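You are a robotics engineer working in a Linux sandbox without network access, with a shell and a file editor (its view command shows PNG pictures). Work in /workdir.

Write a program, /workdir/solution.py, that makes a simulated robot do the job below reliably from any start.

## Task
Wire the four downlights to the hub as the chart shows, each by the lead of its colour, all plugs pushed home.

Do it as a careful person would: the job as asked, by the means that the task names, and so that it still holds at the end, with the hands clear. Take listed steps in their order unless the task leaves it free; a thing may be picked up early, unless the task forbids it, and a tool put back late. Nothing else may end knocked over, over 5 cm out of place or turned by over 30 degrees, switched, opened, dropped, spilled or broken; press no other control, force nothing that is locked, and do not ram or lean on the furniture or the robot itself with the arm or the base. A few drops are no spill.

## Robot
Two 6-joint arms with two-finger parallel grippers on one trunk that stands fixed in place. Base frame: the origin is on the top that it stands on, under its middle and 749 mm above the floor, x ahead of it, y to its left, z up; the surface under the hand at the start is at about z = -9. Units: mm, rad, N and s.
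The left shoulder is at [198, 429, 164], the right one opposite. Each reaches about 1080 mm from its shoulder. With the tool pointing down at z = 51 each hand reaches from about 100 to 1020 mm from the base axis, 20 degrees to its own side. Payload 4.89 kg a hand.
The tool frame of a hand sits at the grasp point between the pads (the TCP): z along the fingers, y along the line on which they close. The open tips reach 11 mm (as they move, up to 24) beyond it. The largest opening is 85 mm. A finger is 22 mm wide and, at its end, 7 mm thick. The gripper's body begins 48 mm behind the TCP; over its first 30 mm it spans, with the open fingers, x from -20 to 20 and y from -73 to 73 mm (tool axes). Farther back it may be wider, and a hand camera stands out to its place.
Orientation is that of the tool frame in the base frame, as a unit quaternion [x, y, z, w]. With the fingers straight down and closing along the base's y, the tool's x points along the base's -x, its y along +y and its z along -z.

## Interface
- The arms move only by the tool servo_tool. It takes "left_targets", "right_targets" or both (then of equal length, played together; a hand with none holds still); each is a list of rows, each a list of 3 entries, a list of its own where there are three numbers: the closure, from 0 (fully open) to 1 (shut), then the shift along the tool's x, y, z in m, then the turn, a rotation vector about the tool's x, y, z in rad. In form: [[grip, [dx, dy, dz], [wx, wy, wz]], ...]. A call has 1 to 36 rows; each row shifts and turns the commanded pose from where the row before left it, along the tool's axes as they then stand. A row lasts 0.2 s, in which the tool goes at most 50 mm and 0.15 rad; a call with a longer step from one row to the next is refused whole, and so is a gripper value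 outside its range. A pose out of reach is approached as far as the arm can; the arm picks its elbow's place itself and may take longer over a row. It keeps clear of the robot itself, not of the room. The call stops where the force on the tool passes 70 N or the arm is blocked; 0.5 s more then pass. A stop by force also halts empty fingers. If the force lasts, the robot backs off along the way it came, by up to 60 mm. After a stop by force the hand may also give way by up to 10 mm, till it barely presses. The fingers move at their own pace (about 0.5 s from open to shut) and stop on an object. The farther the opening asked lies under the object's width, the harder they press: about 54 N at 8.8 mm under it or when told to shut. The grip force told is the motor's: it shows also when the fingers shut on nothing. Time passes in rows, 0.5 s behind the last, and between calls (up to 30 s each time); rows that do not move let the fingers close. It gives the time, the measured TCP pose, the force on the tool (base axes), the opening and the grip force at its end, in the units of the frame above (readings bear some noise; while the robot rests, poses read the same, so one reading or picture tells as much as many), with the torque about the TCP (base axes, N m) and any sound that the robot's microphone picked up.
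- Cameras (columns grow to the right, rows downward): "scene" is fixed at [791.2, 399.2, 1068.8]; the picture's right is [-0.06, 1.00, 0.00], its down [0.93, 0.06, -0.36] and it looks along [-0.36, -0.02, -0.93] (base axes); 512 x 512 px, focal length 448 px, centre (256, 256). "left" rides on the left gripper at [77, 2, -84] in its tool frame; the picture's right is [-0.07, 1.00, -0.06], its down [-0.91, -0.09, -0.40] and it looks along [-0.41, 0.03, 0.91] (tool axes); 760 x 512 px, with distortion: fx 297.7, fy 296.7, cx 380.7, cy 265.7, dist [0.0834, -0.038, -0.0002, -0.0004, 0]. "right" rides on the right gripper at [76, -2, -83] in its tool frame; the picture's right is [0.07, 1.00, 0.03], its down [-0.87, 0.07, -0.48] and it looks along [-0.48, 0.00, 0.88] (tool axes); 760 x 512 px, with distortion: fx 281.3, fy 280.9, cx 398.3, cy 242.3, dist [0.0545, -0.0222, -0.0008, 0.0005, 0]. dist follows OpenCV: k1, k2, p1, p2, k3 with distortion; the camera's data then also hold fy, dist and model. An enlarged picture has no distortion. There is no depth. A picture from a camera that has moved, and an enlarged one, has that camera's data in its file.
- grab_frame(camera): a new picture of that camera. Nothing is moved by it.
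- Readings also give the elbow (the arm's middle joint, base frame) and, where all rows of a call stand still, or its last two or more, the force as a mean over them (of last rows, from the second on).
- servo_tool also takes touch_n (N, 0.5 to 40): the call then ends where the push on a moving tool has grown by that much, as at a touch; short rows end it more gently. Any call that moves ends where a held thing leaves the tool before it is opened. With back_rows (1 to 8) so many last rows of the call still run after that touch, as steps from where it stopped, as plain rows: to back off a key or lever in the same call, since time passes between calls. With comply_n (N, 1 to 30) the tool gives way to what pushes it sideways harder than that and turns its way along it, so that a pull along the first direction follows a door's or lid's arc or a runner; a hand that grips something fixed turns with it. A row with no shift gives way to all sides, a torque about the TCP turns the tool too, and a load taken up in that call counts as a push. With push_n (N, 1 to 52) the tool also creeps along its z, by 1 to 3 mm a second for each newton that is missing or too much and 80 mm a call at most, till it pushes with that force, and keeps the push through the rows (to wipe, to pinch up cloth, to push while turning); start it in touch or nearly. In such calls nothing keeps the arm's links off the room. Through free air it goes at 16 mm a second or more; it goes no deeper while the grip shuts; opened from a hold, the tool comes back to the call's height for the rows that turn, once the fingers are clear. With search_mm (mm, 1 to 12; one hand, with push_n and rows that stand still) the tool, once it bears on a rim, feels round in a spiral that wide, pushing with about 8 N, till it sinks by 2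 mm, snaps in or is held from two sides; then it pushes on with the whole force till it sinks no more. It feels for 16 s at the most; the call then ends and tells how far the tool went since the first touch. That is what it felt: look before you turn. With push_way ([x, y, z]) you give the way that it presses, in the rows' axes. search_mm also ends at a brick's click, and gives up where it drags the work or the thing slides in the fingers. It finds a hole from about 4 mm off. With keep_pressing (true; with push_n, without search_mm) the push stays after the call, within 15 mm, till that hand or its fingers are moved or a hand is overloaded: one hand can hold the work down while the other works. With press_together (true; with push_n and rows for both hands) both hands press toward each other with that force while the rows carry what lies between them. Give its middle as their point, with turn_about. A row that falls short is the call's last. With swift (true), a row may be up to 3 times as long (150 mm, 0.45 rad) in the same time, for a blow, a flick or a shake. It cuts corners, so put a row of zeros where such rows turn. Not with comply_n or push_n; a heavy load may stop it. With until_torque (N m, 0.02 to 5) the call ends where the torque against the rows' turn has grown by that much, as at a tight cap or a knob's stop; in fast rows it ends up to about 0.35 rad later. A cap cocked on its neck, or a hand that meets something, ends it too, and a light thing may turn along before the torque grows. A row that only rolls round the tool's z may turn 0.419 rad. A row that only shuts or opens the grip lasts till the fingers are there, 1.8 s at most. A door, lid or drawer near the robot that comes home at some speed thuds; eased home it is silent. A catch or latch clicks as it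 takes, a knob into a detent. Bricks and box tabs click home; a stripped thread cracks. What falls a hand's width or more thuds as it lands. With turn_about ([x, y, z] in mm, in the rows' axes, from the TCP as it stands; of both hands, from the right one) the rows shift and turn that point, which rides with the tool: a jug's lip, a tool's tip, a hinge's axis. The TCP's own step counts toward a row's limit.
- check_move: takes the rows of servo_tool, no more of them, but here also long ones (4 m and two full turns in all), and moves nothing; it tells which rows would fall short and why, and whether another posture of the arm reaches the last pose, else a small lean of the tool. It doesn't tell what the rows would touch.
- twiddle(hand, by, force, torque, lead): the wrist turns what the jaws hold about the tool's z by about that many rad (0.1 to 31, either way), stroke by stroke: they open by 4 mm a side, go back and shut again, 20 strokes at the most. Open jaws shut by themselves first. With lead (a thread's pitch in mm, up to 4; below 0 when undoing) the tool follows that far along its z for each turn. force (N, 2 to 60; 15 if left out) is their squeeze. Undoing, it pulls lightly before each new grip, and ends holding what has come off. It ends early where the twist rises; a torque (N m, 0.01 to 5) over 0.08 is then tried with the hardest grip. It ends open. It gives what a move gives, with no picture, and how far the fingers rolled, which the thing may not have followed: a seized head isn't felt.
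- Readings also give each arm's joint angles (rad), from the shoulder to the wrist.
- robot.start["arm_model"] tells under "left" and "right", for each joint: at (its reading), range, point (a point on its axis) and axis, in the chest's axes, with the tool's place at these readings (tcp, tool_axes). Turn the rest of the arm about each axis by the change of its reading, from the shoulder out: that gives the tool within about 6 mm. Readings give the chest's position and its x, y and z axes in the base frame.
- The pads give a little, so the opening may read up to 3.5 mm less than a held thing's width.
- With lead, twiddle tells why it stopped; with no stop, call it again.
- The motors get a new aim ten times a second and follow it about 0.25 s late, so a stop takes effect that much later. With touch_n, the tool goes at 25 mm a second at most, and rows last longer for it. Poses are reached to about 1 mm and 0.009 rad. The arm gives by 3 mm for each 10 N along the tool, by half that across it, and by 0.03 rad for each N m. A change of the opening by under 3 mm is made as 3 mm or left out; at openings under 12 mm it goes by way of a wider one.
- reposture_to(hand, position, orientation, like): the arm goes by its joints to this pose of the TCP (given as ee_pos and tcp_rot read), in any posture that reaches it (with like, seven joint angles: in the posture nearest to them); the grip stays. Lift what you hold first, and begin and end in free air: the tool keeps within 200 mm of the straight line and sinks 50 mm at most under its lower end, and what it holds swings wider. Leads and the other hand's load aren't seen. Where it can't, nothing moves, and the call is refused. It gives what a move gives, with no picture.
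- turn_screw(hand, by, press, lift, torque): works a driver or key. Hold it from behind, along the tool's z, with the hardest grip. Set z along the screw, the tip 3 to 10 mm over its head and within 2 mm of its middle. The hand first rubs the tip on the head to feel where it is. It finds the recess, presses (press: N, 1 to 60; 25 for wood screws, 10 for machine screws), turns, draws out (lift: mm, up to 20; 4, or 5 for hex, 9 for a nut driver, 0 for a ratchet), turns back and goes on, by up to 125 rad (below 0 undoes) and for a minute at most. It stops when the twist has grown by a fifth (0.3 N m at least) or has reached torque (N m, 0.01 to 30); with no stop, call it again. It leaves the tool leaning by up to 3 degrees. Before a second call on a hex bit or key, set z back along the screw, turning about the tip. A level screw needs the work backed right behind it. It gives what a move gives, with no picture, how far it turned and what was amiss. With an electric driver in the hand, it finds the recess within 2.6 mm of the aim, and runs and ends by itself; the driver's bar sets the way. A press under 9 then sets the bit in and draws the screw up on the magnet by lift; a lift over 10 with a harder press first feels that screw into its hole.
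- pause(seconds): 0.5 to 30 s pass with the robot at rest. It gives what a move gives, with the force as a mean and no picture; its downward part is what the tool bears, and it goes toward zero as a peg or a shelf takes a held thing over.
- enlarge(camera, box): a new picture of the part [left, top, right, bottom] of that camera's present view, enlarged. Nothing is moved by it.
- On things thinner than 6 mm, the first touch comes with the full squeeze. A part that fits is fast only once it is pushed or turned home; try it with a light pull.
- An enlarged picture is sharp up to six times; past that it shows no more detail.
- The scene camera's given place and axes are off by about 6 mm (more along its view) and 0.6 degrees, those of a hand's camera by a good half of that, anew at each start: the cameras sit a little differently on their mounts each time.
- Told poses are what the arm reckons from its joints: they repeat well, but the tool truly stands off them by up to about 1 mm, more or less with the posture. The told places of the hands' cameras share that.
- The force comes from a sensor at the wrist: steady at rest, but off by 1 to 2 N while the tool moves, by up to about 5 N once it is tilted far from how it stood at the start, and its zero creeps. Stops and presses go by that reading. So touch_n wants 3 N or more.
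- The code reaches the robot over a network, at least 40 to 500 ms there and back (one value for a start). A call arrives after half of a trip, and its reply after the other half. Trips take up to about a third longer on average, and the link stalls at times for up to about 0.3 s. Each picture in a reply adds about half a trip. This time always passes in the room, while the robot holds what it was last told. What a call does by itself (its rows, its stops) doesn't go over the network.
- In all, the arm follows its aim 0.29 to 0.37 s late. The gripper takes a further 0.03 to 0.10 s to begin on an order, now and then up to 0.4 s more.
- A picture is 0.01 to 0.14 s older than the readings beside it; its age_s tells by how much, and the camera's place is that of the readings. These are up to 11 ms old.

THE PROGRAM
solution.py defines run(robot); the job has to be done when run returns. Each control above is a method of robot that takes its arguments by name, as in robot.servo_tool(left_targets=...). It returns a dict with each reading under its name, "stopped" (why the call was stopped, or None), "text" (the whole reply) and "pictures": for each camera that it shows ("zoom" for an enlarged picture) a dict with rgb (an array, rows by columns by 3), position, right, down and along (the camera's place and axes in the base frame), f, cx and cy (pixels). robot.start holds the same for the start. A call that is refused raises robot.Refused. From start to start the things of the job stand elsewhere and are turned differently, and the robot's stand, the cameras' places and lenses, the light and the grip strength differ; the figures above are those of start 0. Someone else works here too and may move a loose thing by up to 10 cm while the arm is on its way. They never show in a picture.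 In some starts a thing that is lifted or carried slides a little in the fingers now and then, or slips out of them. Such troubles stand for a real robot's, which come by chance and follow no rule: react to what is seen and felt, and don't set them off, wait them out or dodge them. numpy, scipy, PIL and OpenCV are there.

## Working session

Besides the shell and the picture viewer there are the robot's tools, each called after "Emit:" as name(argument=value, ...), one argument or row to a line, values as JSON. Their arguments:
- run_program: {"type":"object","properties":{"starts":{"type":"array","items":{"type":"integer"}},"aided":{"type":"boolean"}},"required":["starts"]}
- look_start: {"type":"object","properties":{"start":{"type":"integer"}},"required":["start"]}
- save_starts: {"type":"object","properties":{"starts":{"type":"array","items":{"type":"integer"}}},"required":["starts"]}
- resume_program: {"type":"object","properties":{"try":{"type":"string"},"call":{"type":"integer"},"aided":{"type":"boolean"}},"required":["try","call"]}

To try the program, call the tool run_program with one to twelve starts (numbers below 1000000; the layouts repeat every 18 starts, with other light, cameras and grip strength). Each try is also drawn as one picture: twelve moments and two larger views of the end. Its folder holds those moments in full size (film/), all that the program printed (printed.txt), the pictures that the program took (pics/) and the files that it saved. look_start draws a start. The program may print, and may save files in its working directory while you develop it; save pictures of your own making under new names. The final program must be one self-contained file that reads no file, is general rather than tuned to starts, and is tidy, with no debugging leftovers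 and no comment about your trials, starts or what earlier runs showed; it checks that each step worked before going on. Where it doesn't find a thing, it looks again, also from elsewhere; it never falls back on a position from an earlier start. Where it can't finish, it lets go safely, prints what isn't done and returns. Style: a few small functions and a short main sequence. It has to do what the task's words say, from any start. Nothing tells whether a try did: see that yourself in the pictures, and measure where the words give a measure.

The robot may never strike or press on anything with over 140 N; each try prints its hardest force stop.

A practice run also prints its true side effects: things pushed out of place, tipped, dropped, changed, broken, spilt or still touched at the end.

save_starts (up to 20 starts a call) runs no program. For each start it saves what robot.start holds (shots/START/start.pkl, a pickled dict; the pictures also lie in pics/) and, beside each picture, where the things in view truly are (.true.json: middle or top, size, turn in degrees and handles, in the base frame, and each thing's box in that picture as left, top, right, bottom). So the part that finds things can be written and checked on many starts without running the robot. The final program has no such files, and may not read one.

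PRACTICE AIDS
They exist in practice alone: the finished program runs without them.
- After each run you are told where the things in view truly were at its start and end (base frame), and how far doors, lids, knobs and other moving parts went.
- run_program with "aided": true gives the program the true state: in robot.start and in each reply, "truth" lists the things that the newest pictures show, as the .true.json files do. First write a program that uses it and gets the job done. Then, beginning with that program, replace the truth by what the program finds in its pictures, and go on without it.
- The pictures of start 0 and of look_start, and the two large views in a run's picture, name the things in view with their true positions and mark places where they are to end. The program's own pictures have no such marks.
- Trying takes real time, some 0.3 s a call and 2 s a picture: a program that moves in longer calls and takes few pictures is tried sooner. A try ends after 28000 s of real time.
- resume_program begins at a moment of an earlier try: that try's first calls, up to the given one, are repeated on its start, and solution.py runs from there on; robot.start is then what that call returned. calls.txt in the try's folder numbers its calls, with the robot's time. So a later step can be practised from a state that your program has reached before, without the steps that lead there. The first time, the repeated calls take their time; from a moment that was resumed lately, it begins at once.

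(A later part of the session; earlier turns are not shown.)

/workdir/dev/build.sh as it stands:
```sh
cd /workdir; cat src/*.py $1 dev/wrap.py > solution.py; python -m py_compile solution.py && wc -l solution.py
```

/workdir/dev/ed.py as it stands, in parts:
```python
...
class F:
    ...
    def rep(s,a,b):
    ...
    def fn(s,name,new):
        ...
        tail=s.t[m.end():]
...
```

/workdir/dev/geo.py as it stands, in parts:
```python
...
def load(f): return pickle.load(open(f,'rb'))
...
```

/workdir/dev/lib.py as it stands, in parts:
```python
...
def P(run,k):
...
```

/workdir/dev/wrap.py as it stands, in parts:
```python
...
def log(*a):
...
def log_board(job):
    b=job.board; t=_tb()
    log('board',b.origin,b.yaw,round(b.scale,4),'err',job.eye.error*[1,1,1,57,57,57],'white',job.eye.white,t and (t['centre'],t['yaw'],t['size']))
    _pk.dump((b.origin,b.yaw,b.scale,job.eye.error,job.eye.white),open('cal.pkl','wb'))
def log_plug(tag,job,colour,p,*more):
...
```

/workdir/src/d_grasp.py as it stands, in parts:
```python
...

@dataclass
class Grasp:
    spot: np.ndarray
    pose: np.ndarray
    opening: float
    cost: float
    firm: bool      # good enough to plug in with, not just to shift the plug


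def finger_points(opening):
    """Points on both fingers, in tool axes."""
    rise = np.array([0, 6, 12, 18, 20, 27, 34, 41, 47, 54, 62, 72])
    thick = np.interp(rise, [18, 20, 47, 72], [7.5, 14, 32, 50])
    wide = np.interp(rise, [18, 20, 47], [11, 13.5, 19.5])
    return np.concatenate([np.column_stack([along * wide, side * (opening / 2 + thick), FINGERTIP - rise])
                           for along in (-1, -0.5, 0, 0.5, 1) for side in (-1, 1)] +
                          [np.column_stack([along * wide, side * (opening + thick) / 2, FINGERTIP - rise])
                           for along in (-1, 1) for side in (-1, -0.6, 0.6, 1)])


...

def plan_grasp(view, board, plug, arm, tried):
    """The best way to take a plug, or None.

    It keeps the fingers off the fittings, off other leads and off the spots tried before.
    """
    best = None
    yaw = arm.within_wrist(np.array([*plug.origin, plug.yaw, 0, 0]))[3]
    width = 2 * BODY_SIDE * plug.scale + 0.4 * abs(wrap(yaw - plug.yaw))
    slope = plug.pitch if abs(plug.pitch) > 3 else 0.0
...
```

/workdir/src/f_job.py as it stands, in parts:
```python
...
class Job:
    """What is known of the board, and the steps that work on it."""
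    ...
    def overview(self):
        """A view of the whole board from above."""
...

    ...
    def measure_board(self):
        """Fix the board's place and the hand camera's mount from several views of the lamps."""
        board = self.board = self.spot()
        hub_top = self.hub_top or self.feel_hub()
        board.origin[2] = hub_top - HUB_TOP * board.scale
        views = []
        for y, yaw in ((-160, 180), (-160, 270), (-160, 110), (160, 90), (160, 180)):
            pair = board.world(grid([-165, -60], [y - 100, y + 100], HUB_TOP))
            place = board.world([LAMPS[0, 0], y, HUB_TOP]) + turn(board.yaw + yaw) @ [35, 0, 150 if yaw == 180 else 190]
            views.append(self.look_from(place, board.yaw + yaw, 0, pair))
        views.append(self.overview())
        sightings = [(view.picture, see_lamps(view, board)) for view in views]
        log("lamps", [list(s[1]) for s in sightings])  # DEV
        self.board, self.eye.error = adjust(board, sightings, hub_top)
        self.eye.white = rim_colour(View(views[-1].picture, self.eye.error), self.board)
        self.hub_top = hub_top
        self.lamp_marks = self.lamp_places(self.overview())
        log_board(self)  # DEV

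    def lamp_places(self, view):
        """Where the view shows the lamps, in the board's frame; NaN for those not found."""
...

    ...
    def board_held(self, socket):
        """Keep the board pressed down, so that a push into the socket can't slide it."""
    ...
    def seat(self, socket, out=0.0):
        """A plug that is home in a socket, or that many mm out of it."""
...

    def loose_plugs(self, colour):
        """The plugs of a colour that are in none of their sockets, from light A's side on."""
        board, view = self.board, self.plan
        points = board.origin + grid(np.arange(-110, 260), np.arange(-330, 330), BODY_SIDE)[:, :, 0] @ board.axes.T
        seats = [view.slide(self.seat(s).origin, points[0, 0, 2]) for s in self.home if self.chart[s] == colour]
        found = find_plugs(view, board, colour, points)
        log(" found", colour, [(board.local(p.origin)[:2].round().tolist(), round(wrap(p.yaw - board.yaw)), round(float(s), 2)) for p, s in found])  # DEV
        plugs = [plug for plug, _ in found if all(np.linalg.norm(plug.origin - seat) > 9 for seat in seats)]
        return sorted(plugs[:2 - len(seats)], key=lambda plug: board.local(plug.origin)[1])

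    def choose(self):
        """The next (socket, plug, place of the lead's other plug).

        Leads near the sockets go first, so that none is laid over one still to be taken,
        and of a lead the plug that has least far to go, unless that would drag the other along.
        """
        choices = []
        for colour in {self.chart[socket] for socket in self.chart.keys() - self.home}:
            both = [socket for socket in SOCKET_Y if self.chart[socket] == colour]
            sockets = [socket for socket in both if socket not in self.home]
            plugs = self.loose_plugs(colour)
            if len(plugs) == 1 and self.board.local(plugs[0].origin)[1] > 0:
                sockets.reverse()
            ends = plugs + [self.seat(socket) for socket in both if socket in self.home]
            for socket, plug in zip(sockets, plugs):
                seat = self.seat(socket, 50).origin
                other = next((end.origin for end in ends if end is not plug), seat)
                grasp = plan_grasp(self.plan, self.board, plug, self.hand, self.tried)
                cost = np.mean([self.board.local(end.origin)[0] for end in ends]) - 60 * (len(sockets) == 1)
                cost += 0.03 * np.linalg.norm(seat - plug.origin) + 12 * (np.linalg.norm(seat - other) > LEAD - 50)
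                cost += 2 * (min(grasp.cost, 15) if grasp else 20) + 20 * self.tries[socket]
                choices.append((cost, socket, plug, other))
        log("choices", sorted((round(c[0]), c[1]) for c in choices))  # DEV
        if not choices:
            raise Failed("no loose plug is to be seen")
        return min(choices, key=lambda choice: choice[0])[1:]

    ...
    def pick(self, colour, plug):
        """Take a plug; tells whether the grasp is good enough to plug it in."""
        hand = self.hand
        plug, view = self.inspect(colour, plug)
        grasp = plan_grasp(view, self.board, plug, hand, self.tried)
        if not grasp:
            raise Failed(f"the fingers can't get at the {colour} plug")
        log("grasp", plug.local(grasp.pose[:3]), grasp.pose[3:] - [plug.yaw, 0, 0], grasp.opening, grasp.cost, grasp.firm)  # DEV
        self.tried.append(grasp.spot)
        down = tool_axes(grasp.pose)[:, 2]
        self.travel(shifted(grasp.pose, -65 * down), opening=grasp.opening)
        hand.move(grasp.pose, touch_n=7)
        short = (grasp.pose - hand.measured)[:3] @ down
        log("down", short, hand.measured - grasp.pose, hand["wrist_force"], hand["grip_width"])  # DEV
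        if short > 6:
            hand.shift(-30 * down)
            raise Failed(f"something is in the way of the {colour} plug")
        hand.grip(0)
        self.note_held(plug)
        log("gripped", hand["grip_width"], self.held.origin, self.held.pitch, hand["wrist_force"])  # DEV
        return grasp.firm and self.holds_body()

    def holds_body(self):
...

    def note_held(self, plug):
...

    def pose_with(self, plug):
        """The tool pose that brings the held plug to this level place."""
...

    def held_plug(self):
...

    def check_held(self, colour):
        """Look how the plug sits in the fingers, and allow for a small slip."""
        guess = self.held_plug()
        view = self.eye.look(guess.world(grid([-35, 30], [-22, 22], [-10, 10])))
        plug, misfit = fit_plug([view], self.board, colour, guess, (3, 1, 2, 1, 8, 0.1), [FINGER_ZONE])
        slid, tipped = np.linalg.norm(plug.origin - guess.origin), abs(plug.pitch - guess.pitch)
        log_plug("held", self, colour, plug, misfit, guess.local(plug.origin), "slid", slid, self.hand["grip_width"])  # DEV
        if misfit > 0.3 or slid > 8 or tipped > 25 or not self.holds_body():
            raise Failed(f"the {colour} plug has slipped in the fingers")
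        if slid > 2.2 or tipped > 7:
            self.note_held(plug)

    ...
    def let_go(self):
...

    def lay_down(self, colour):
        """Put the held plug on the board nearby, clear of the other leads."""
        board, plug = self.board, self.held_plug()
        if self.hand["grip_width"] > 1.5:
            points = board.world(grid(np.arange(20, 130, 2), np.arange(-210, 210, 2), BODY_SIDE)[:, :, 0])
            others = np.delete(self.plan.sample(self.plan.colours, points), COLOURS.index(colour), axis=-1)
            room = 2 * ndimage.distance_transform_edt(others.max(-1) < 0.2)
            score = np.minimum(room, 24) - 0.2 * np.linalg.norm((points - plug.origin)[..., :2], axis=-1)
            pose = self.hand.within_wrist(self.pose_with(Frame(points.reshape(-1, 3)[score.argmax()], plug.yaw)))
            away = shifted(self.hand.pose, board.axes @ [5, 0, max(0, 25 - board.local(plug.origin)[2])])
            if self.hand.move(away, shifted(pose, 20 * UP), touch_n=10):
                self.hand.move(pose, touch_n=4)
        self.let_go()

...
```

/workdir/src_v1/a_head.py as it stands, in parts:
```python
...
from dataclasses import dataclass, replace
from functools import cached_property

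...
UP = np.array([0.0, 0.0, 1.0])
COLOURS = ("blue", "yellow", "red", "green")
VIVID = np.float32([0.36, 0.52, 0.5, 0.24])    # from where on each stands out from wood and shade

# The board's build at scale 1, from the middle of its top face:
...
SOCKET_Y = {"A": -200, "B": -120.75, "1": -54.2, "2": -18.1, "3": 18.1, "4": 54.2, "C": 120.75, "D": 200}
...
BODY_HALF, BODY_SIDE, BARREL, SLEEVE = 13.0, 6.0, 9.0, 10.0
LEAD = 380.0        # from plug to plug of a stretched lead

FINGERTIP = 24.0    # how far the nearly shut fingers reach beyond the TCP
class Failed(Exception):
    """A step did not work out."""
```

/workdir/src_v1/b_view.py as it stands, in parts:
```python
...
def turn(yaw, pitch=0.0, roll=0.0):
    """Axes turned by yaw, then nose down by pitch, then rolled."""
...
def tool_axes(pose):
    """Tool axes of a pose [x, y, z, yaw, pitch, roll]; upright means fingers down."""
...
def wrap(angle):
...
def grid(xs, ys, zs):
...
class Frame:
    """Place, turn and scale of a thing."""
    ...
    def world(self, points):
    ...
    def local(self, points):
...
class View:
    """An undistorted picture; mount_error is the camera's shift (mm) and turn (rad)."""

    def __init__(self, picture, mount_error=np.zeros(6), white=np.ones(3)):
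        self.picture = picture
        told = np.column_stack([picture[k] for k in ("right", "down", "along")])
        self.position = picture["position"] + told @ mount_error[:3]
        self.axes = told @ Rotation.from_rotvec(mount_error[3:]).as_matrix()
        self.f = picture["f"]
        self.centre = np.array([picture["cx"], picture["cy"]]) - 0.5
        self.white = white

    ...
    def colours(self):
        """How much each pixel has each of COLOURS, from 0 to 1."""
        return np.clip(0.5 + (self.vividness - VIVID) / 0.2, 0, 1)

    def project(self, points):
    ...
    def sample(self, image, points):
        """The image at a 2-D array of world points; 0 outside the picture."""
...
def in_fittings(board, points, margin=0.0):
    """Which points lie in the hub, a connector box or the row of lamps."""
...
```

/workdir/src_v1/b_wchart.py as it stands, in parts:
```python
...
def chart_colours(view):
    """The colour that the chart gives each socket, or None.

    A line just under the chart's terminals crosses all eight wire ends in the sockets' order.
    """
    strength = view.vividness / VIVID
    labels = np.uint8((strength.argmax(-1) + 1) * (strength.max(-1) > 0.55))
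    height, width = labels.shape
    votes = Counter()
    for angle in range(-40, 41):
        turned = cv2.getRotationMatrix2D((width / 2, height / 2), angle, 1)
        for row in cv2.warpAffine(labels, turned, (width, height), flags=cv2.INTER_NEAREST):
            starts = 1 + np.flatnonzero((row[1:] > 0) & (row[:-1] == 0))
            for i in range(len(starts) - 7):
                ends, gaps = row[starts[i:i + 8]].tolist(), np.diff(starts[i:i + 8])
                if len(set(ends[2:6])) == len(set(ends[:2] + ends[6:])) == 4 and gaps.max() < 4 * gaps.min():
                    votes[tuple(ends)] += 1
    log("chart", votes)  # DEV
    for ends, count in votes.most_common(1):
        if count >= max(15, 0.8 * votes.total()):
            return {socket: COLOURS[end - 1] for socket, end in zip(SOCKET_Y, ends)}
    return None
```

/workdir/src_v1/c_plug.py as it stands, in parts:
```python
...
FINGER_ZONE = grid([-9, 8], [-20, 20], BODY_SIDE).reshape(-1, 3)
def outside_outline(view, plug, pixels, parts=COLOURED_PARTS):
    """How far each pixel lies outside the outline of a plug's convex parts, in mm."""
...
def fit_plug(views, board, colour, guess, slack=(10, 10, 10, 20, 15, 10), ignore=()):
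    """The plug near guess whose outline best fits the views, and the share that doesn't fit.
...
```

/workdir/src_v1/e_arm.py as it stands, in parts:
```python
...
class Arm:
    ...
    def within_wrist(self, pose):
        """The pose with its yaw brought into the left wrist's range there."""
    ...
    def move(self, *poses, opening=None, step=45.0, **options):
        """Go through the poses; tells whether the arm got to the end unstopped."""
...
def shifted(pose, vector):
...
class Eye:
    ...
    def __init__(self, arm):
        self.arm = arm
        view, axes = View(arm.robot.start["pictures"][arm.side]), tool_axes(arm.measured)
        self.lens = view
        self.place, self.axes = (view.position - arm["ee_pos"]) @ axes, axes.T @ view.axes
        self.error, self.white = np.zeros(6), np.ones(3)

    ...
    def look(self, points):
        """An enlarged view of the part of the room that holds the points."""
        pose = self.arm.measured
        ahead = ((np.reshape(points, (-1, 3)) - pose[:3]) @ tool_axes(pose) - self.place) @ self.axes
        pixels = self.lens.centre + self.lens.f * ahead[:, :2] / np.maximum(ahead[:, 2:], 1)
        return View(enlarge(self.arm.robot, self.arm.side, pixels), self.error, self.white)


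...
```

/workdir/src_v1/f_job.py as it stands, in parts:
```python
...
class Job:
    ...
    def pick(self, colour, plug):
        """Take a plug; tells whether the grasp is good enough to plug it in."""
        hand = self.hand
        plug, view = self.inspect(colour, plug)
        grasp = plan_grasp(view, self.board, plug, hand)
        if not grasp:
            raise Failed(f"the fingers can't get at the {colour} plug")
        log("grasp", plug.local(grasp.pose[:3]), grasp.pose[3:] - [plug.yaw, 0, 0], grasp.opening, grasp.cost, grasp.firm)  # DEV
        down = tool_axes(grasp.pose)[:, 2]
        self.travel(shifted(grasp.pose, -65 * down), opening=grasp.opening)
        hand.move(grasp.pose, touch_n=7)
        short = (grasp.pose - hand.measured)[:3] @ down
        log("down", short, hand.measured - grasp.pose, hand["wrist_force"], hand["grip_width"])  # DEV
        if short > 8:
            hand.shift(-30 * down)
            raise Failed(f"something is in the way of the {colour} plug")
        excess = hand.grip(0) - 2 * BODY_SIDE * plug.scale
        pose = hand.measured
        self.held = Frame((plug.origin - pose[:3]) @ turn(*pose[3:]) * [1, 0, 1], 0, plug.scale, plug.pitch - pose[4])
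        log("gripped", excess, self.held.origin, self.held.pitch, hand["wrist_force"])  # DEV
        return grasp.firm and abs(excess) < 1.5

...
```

View /workdir/v/m.png

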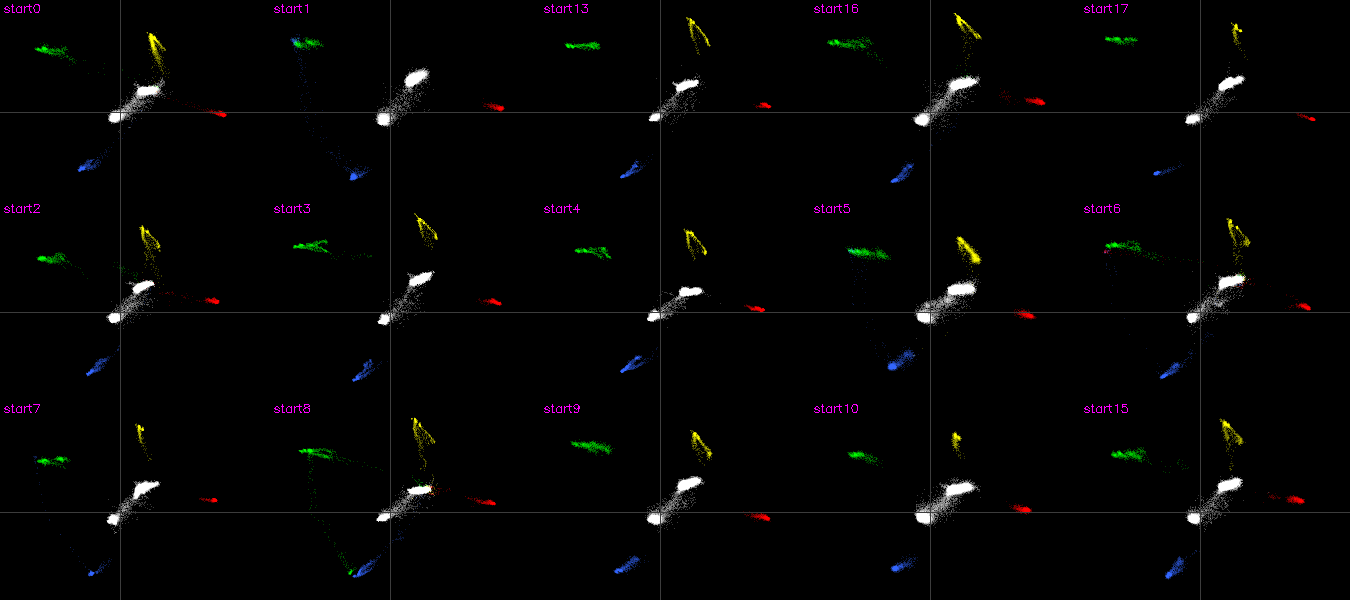

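```bash
cd /workdir && export PYTHONPATH=dev:$PYTHONPATH && rm -rf src_v2 && cp -r src src_v2 && python - <<'E'
from ed import F
with F('a_head.py') as f:
    f.rep('''VIVID = np.float32([0.36, 0.52, 0.5, 0.24])    # from where on each stands out from wood and shade
''','''VIVID = np.float32([0.28, 0.3, 0.38, 0.21])    # from where on each stands out from grey
''')
    f.rep('''LEAD = 380.0        # from plug to plug of a stretched lead
''','')
with F('b_view.py') as f:
    f.rep('white=np.ones(3)):','white=np.ones(3), vivid=VIVID):')
    f.rep('self.white = white','self.white, self.vivid = white, vivid')
    f.rep('(self.vividness - VIVID) / 0.2','(self.vividness - self.vivid) / 0.18')
    f.t+='''

def vivid_against_board(view, board):
    """From which vividness on each colour stands out from the board's own."""
    points = board.world(grid(np.arange(0, 140, 3), np.arange(-220, 220, 3), 0)[:, :, 0])
    return np.maximum(VIVID, 0.2 + np.median(view.sample(view.vividness, points), axis=(0, 1)))
'''
with F('b_wchart.py') as f:
    f.rep('view.vividness / VIVID','view.vividness / [0.2, 0.29, 0.28, 0.13]')
    f.rep('> 0.55','> 1')
with F('e_arm.py') as f:
    f.rep('self.error, self.white = np.zeros(6), np.ones(3)','self.error, self.white, self.vivid = np.zeros(6), np.ones(3), VIVID')
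    f.rep('self.error, self.white)','self.error, self.white, self.vivid)')
with F('d_grasp.py') as f:
    f.fn('clutter','''
def grasp_spots(view, colour, plug):
    """Where a lead's end may be taken, as (spot, width, cost): on the plug, or else along the cable."""
    for along, cost in ((-2, 0), (1, 0.5), (-7, 0.5), (-12, 2)):
        yield replace(plug, origin=plug.world([along, 0, 0]), roll=0), 2 * BODY_SIDE * plug.scale, cost
    spot, bends = Frame(plug.world([-20, 0, 0]), plug.yaw), np.arange(-40, 41, 4)
    for step in range(9):
        behind = np.array([spot.world(-7 * turn(bend)[:, 0]) for bend in bends])
        own = view.sample(view.colours, behind[None])[0, :, COLOURS.index(colour)]
        bend = own @ bends / (own.sum() + 0.5)
        spot = Frame(spot.world(-7 * turn(bend)[:, 0]), spot.yaw + bend)
        if own.max() > 0.5:
            yield spot, 7.0, 6 + 0.2 * step


def clutter(view, colour, plug, spot, points):
    """Where on a 1 mm grid round a spot other cables and other plugs lie."""
    seen = view.sample(view.colours, points)
    itself = outside_outline(view, plug, view.project(points).reshape(-1, 2)).reshape(seen.shape[:2]) < 1.2
    seen[itself | (np.abs(spot.local(points)[..., 1]) < 4), COLOURS.index(colour)] = 0
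    bulky = cv2.morphologyEx(seen, cv2.MORPH_OPEN, cv2.getStructuringElement(cv2.MORPH_ELLIPSE, (7, 7)))
    return seen.max(-1), bulky.max(-1)


def grasps_at(view, board, colour, plug, spot, width, arm):
    """The ways to take a lead at a spot that keep the fingers off the fittings."""
    yaw = arm.within_wrist(np.array([*spot.origin, spot.yaw, 0, 0]))[3]
    width += 0.4 * abs(wrap(yaw - spot.yaw))
    slope = spot.pitch if abs(spot.pitch) > 3 else 0.0
    around = grid(np.arange(-20, 21), np.arange(-32, 33), 0)[:, :, 0]
    cables, plugs = clutter(view, colour, plug, spot, spot.origin + around @ turn(yaw).T)
    for (play, aside), narrow in {(9, 0): 0, (5, 0): 0.5, (5, 1): 0.7, (5, -1): 0.7}.items():
        out = np.where(np.abs(around[..., 0]) <= 12, np.abs(around[..., 1] - aside) - (width + play) / 2, np.inf)
        between, beneath = out < 0, (out > -0.5) & (out < 8.5)
        floor = min(board.origin[2], spot.origin[2] - 4) + (4.5 if cables[beneath].sum() > 4 and width > 10 else 1)
        crowding = 120 * cables[between].mean() + 15 * cables[beneath].mean() + 0.6 * plugs[beneath].sum()
        for (lean, leaning), (roll, rolling) in itertools.product(LEANS.items(), ROLLS.items()):
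            pose = arm.within_wrist(np.array([*spot.world([0, aside, 0]), yaw, np.clip(slope + lean, -40, 40), roll]))
            axes = tool_axes(pose)
            fingers = pose[:3] + (finger_points(width + play) - [0, 0, FINGERTIP]) @ axes.T
            sink = min(BODY_SIDE * plug.scale, (fingers[:, 2].min() - floor) / -axes[2, 2])
            if not in_fittings(board, fingers + sink * axes[:, 2], 1.5).any():
                yield Grasp(spot.origin, shifted(pose, (sink - FINGERTIP) * axes[:, 2]), width + play,
                            narrow + crowding + leaning + rolling, max(leaning, rolling) < AWKWARD)
''')
    f.fn('plan_grasp','''
def plan_grasp(view, board, colour, plug, arm, tried):
    """The best way to take a plug, shunning the spots tried before, or None."""
    best = None
    for spot, width, cost in grasp_spots(view, colour, plug):
        extra = cost + 4 * sum(np.linalg.norm(spot.origin - place) < 4 for place in tried)
        if best and best.cost <= extra:
            continue
        for grasp in grasps_at(view, board, colour, plug, spot, width, arm):
            if not best or grasp.cost + extra < best.cost:
                best = replace(grasp, cost=grasp.cost + extra, firm=grasp.firm and cost < AWKWARD)
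    return best
''')
    f.rep('''@dataclass
class Grasp:''','''# What it costs to lean the hand ahead and aside; from AWKWARD on, a grasp only serves to shift a plug.
LEANS = {0: 0, -15: 1.5, -30: 5, 15: 5}
ROLLS = {0: 0, 10: 1, -10: 1, 20: 5, -20: 5, 30: 8, -30: 8}
AWKWARD = 5


@dataclass
class Grasp:''')
    f.rep('firm: bool      # good enough to plug in with, not just to shift the plug','firm: bool')
    f.rep('def finger_points','@cache\ndef finger_points')
with F('a_head.py') as f: f.rep('import cached_property','import cache, cached_property')
with F('f_job.py') as f:
    f.rep('''        self.hub_top = hub_top
        self.lamp_marks = self.lamp_places(self.overview())
''','''        view = self.overview()
        self.eye.vivid = vivid_against_board(view, self.board)
        self.hub_top, self.lamp_marks = hub_top, self.lamp_places(view)
''')
    f.rep('np.arange(-110, 260), np.arange(-330, 330)','np.arange(-110, 215), np.arange(-330, 330)')
    f.fn('choose','''
    def choose(self):
        """The next socket and its plug.

        The hub ends go first, from the outermost lead inwards, and then the ends for the lights,
        from the innermost outwards: so the slack gathers in the middle, off the plugs still to be taken.
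        """
        choices = []
        for colour in COLOURS:
            sockets = [socket for socket in SOCKET_Y if self.chart[socket] == colour and socket not in self.home]
            plugs = self.loose_plugs(colour) if sockets else []
            if len(plugs) == 1 and self.board.local(plugs[0].origin)[1] > 0:
                sockets.reverse()
            for socket, plug in zip(sockets, plugs):
                grasp = plan_grasp(self.plan, self.board, colour, plug, self.hand, self.tried)
                out = self.board.local(plug.origin)[0] / 35
                rank = -out if socket.isdigit() else out + 2
                choices.append((rank + 0.5 * (min(grasp.cost, 15) if grasp else 20) + self.tries[socket], socket, plug))
        log("choices", sorted((round(float(c[0]), 1), c[1]) for c in choices))  # DEV
        if not choices:
            raise Failed("no loose plug is to be seen")
        return min(choices, key=lambda choice: choice[0])[1:]
''')
    f.rep('plan_grasp(view, self.board, plug, hand, self.tried)','plan_grasp(view, self.board, colour, plug, hand, self.tried)')
    f.rep('''        self.note_held(plug)
        log("gripped"''','''        pose = hand.measured
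        self.held = Frame((plug.origin - pose[:3]) @ turn(*pose[3:]) * [1, 0, 1], 0, plug.scale, plug.pitch - pose[4])
        log("gripped"''')
    f.fn('note_held','')
    f.fn('check_held','''
    def check_held(self, colour):
        """Look whether the plug still sits in the fingers as it was taken."""
        guess = self.held_plug()
        view = self.eye.look(guess.world(grid([-35, 30], [-22, 22], [-10, 10])))
        plug, misfit = fit_plug([view], self.board, colour, guess, (3, 1, 2, 1, 5, 0.1), [FINGER_ZONE])
        slid, tipped = np.linalg.norm(plug.origin - guess.origin), abs(plug.pitch - guess.pitch)
        log_plug("held", self, colour, plug, misfit, guess.local(plug.origin), "slid", slid, self.hand["grip_width"])  # DEV
        if misfit > 0.3 or slid > 3.2 or tipped > 10 or not self.holds_body():
            raise Failed(f"the {colour} plug has slipped in the fingers")
''')
    f.fn('carry','''
    def carry(self, socket):
        """Bring the held plug before its socket, stopping if its cable catches."""
        board, plug = self.board, self.held_plug()
        x, y, z = board.local(plug.origin)
        goal = SOCKET_Y[socket]
        front = np.interp(abs(y - goal), [0, 160], [35, 75])
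        corners = board.world([[x + 5 * (x < 0), y, max(z, 40)], [front, goal, 55], [10, goal, 45]])
        yaws = [plug.yaw] + 2 * [self.hand.within_wrist(self.pose_with(self.seat(socket)))[3]]
        if not self.hand.move(*[self.pose_with(Frame(*stop)) for stop in zip(corners, yaws)], step=20, touch_n=4):
            raise Failed(f"the plug didn't get to socket {socket}")
        log("carried", self.hand["wrist_force"] @ board.axes)  # DEV
''')
    f.fn('insert','''
    def push(self, home):
        """Push the held plug on towards this tool pose, giving way sideways; tells whether it snapped in."""
        hand, board = self.hand, self.board
        barrel = BARREL * board.scale
        hand.heard, rest, give = "", hand["wrist_force"], np.zeros(3)
        for out in np.arange(barrel - 1, -25, -2.5):
            hand.move(shifted(home, board.axes @ (give + [out, 0, 0])))
            force = (hand["wrist_force"] - rest) @ board.axes
            to_go = (hand.measured - home)[:3] @ board.axes[:, 0]
            log("  push", round(out, 1), (hand.measured - home)[:3] @ board.axes, force, hand.heard)  # DEV
            if "snap" in hand.heard or force[0] > (20 if to_go > barrel - 2 else 55) or to_go < -5:
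                break
            give += 0.1 * force * [0, 1, 2]
        hand.move(hand.measured)
        return "snap" in hand.heard

    def insert(self, socket):
        """Push the held plug home while the board is held; if it catches, aim a little higher and lower."""
        hand, board = self.hand, self.board
        home = hand.within_wrist(self.pose_with(self.seat(socket)))
        before = shifted(home, (BARREL * board.scale + 5) * board.axes[:, 0])
        if not hand.move([*before[:2], hand.pose[2], *before[3:]], before, touch_n=8):
            raise Failed(f"something is in the way of socket {socket}")
        with self.board_held(socket):
            for lift in (0, 2.5, -2.5):
                hand.move(shifted(before, lift * UP))
                if self.push(shifted(home, lift * UP)):
                    self.home.add(socket)
                    return
                hand.move(shifted(before, lift * UP), step=5)
        raise Failed(f"the plug didn't go into socket {socket}")
''')
    f.rep('np.linalg.norm((points - plug.origin)[..., :2], axis=-1)','np.linalg.norm(points[..., :2] - self.hand.pose[:2], axis=-1)')
    f.rep('shifted(pose, 20 * UP), touch_n=10):','shifted(pose, 20 * UP), touch_n=4):')
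    f.fn('plug_in','''
    def plug_in(self, socket, plug):
        """Take a plug and push it home; where that fails, it is laid down again."""
        colour = self.chart[socket]
        log("=== plug", socket, colour)  # DEV
        self.tries[socket] += 1
        try:
            if not self.pick(colour, plug):
                raise Failed(f"the {colour} plug has to be taken anew")
            if np.linalg.norm(self.held_plug().origin - self.seat(socket, 5).origin) > 7:
                self.carry(socket)
                self.check_held(colour)
            self.insert(socket)
            self.let_go()
        finally:
            if self.held:
                self.lay_down(colour)
''')
E
sed -i "s/job.eye.white,t and/job.eye.white,job.eye.vivid,t and/" dev/wrap.py
sh dev/build.sh; cat > dev/t16.py <<'E'
from lib import *
import time,sys,re
class R: pass
for a in sys.argv[1:]:
    run,i=a.split(':'); r=R(); r.start=load(f'runs/{run}/start.pkl'); job=Job(r)
    o,yaw,s,e,w=load(f'runs/{run}/cal.pkl'); job.board=b=Frame(o,yaw,s)
    k=[int(k) for k in re.findall(r'^\[(\d+) [\d.]+\] survey',open(f'runs/{run}/log.txt').read(),re.M)][int(i)]
    vv=vivid_against_board(View(P(run,k),e,w),b); job.plan=View(P(run,k),e,w,vv)
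    job.chart=chart_colours(View(P(run,23),e,w,vv)); t=time.time()
    import lib; old=lib.log; lib.log=lambda *a:None
    out=[]
    for c in COLOURS:
        for p in job.loose_plugs(c):
            g=plan_grasp(job.plan,b,c,p,job.hand,[]); out.append(f"{c[0]}{b.local(p.origin)[1]:+.0f}:"+(f"{p.local(g.spot)[0]:.0f}/{g.cost:.1f}" if g else '-'))
    lib.log=old; print(a,vv,' '.join(out),round(time.time()-t,1))
E
python dev/t16.py 013_start{0,1,2,6,8,16}:0 013_start7:4 013_start17:3 | cut -c1-170 | grep -v chart
```

```text
976 solution.py
013_start0:0 [0.28  0.344 0.38  0.21 ] b-201:-2/0.0 b+160:-2/8.1 y-167:1/1.8 y+197:-2/1.6 r-164:-2/1.7 r+128:-2/0.8 g-162:-2/0.0 g+201:-2/0.5 1.0
013_start1:0 [0.28  0.456 0.38  0.21 ] b-168:-2/1.1 b+132:-2/0.9 y-138:-2/2.6 y+146:-2/6.2 r-164:-2/2.0 r+146:1/3.8 g-121:-7/3.9 g+173:-7/3.0 1.1
013_start2:0 [0.28  0.348 0.38  0.21 ] b-195:-2/0.1 b+130:-2/2.7 y-157:1/5.4 y+187:1/2.5 r-175:-2/0.3 r+164:1/1.8 g-156:1/5.4 g+170:-2/1.0 0.9
013_start6:0 [0.28  0.434 0.38  0.21 ] b-198:-32/6.3 b+150:-2/0.7 y-145:1/2.7 y+188:1/4.0 r-181:-2/2.1 r+154:-2/2.2 g-126:-2/1.2 g+159:-2/4.2 1.1
013_start8:0 [0.28  0.352 0.38  0.21 ] b-201:-2/0.0 b+147:-2/1.0 y-171:1/4.5 y+187:-40/7.9 r-170:-2/3.3 r+175:-33/6.4 g-130:-2/1.0 g+178:-2/1.3 1.1
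013_start16:0 [0.28  0.41  0.383 0.21 ] b-193:-2/0.8 b+136:-2/1.1 y-159:1/3.7 y+197:1/6.0 r-190:-2/2.9 r+170:1/1.5 g-100:-2/0.8 g+172:1/0.5 1.0
013_start7:4 [0.28 0.36 0.38 0.21] b-127:-2/1.9 b+144:1/27.6 y-151:-2/2.8 y+189:1/1.8 r-196:-2/1.8 r+164:-2/1.7 g+56:-2/2.1 g+127:-2/2.2 1.2
013_start17:3 [0.28  0.421 0.383 0.21 ] b-126:-2/1.6 b+145:-73/50.1 y-158:-38/6.6 y+173:1/5.8 r-173:-44/6.8 r+152:-75/12.4 g+56:-2/5.7 g+128:-2/3.2 1.3
```

```bash
cd /workdir && export PYTHONPATH=dev:$PYTHONPATH && sed -i 's/reshape(seen.shape\[:2\]) < 1.2/reshape(seen.shape[:2]) < 2.5/' src/d_grasp.py && sh dev/build.sh && python dev/t16.py 013_start{0,1,2,6,8,16}:0 | cut -c1-170 | grep -v chart
```

```text
976 solution.py
013_start0:0 [0.28  0.344 0.38  0.21 ] b-201:-2/0.0 b+160:-2/8.0 y-167:-2/0.3 y+197:-2/0.2 r-164:-2/0.6 r+128:-2/0.0 g-162:-2/0.0 g+201:-2/0.5 0.9
013_start1:0 [0.28  0.456 0.38  0.21 ] b-168:-2/0.0 b+132:-2/0.0 y-138:-2/0.7 y+146:-2/1.2 r-164:-2/0.5 r+146:1/2.5 g-121:-7/3.4 g+173:-7/2.3 1.0
013_start2:0 [0.28  0.348 0.38  0.21 ] b-195:-2/0.0 b+130:1/1.5 y-157:-2/0.9 y+187:-2/1.0 r-175:-2/0.0 r+164:1/1.0 g-156:-2/4.8 g+170:-2/0.7 0.9
013_start6:0 [0.28  0.434 0.38  0.21 ] b-198:-32/6.2 b+150:-2/0.7 y-145:-2/0.7 y+188:-2/0.9 r-181:-2/0.8 r+154:-2/0.3 g-126:-2/0.8 g+159:-2/3.2 1.0
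013_start8:0 [0.28  0.352 0.38  0.21 ] b-201:-2/0.0 b+147:-2/1.0 y-171:-2/0.8 y+187:-40/7.9 r-170:-2/0.0 r+175:-33/6.3 g-130:-2/0.0 g+178:-2/0.2 1.0
013_start16:0 [0.28  0.41  0.383 0.21 ] b-193:-2/0.5 b+136:-2/0.0 y-159:-2/1.2 y+197:-2/0.9 r-190:-2/1.2 r+170:-2/0.4 g-100:-2/0.7 g+172:1/0.5 0.9
```

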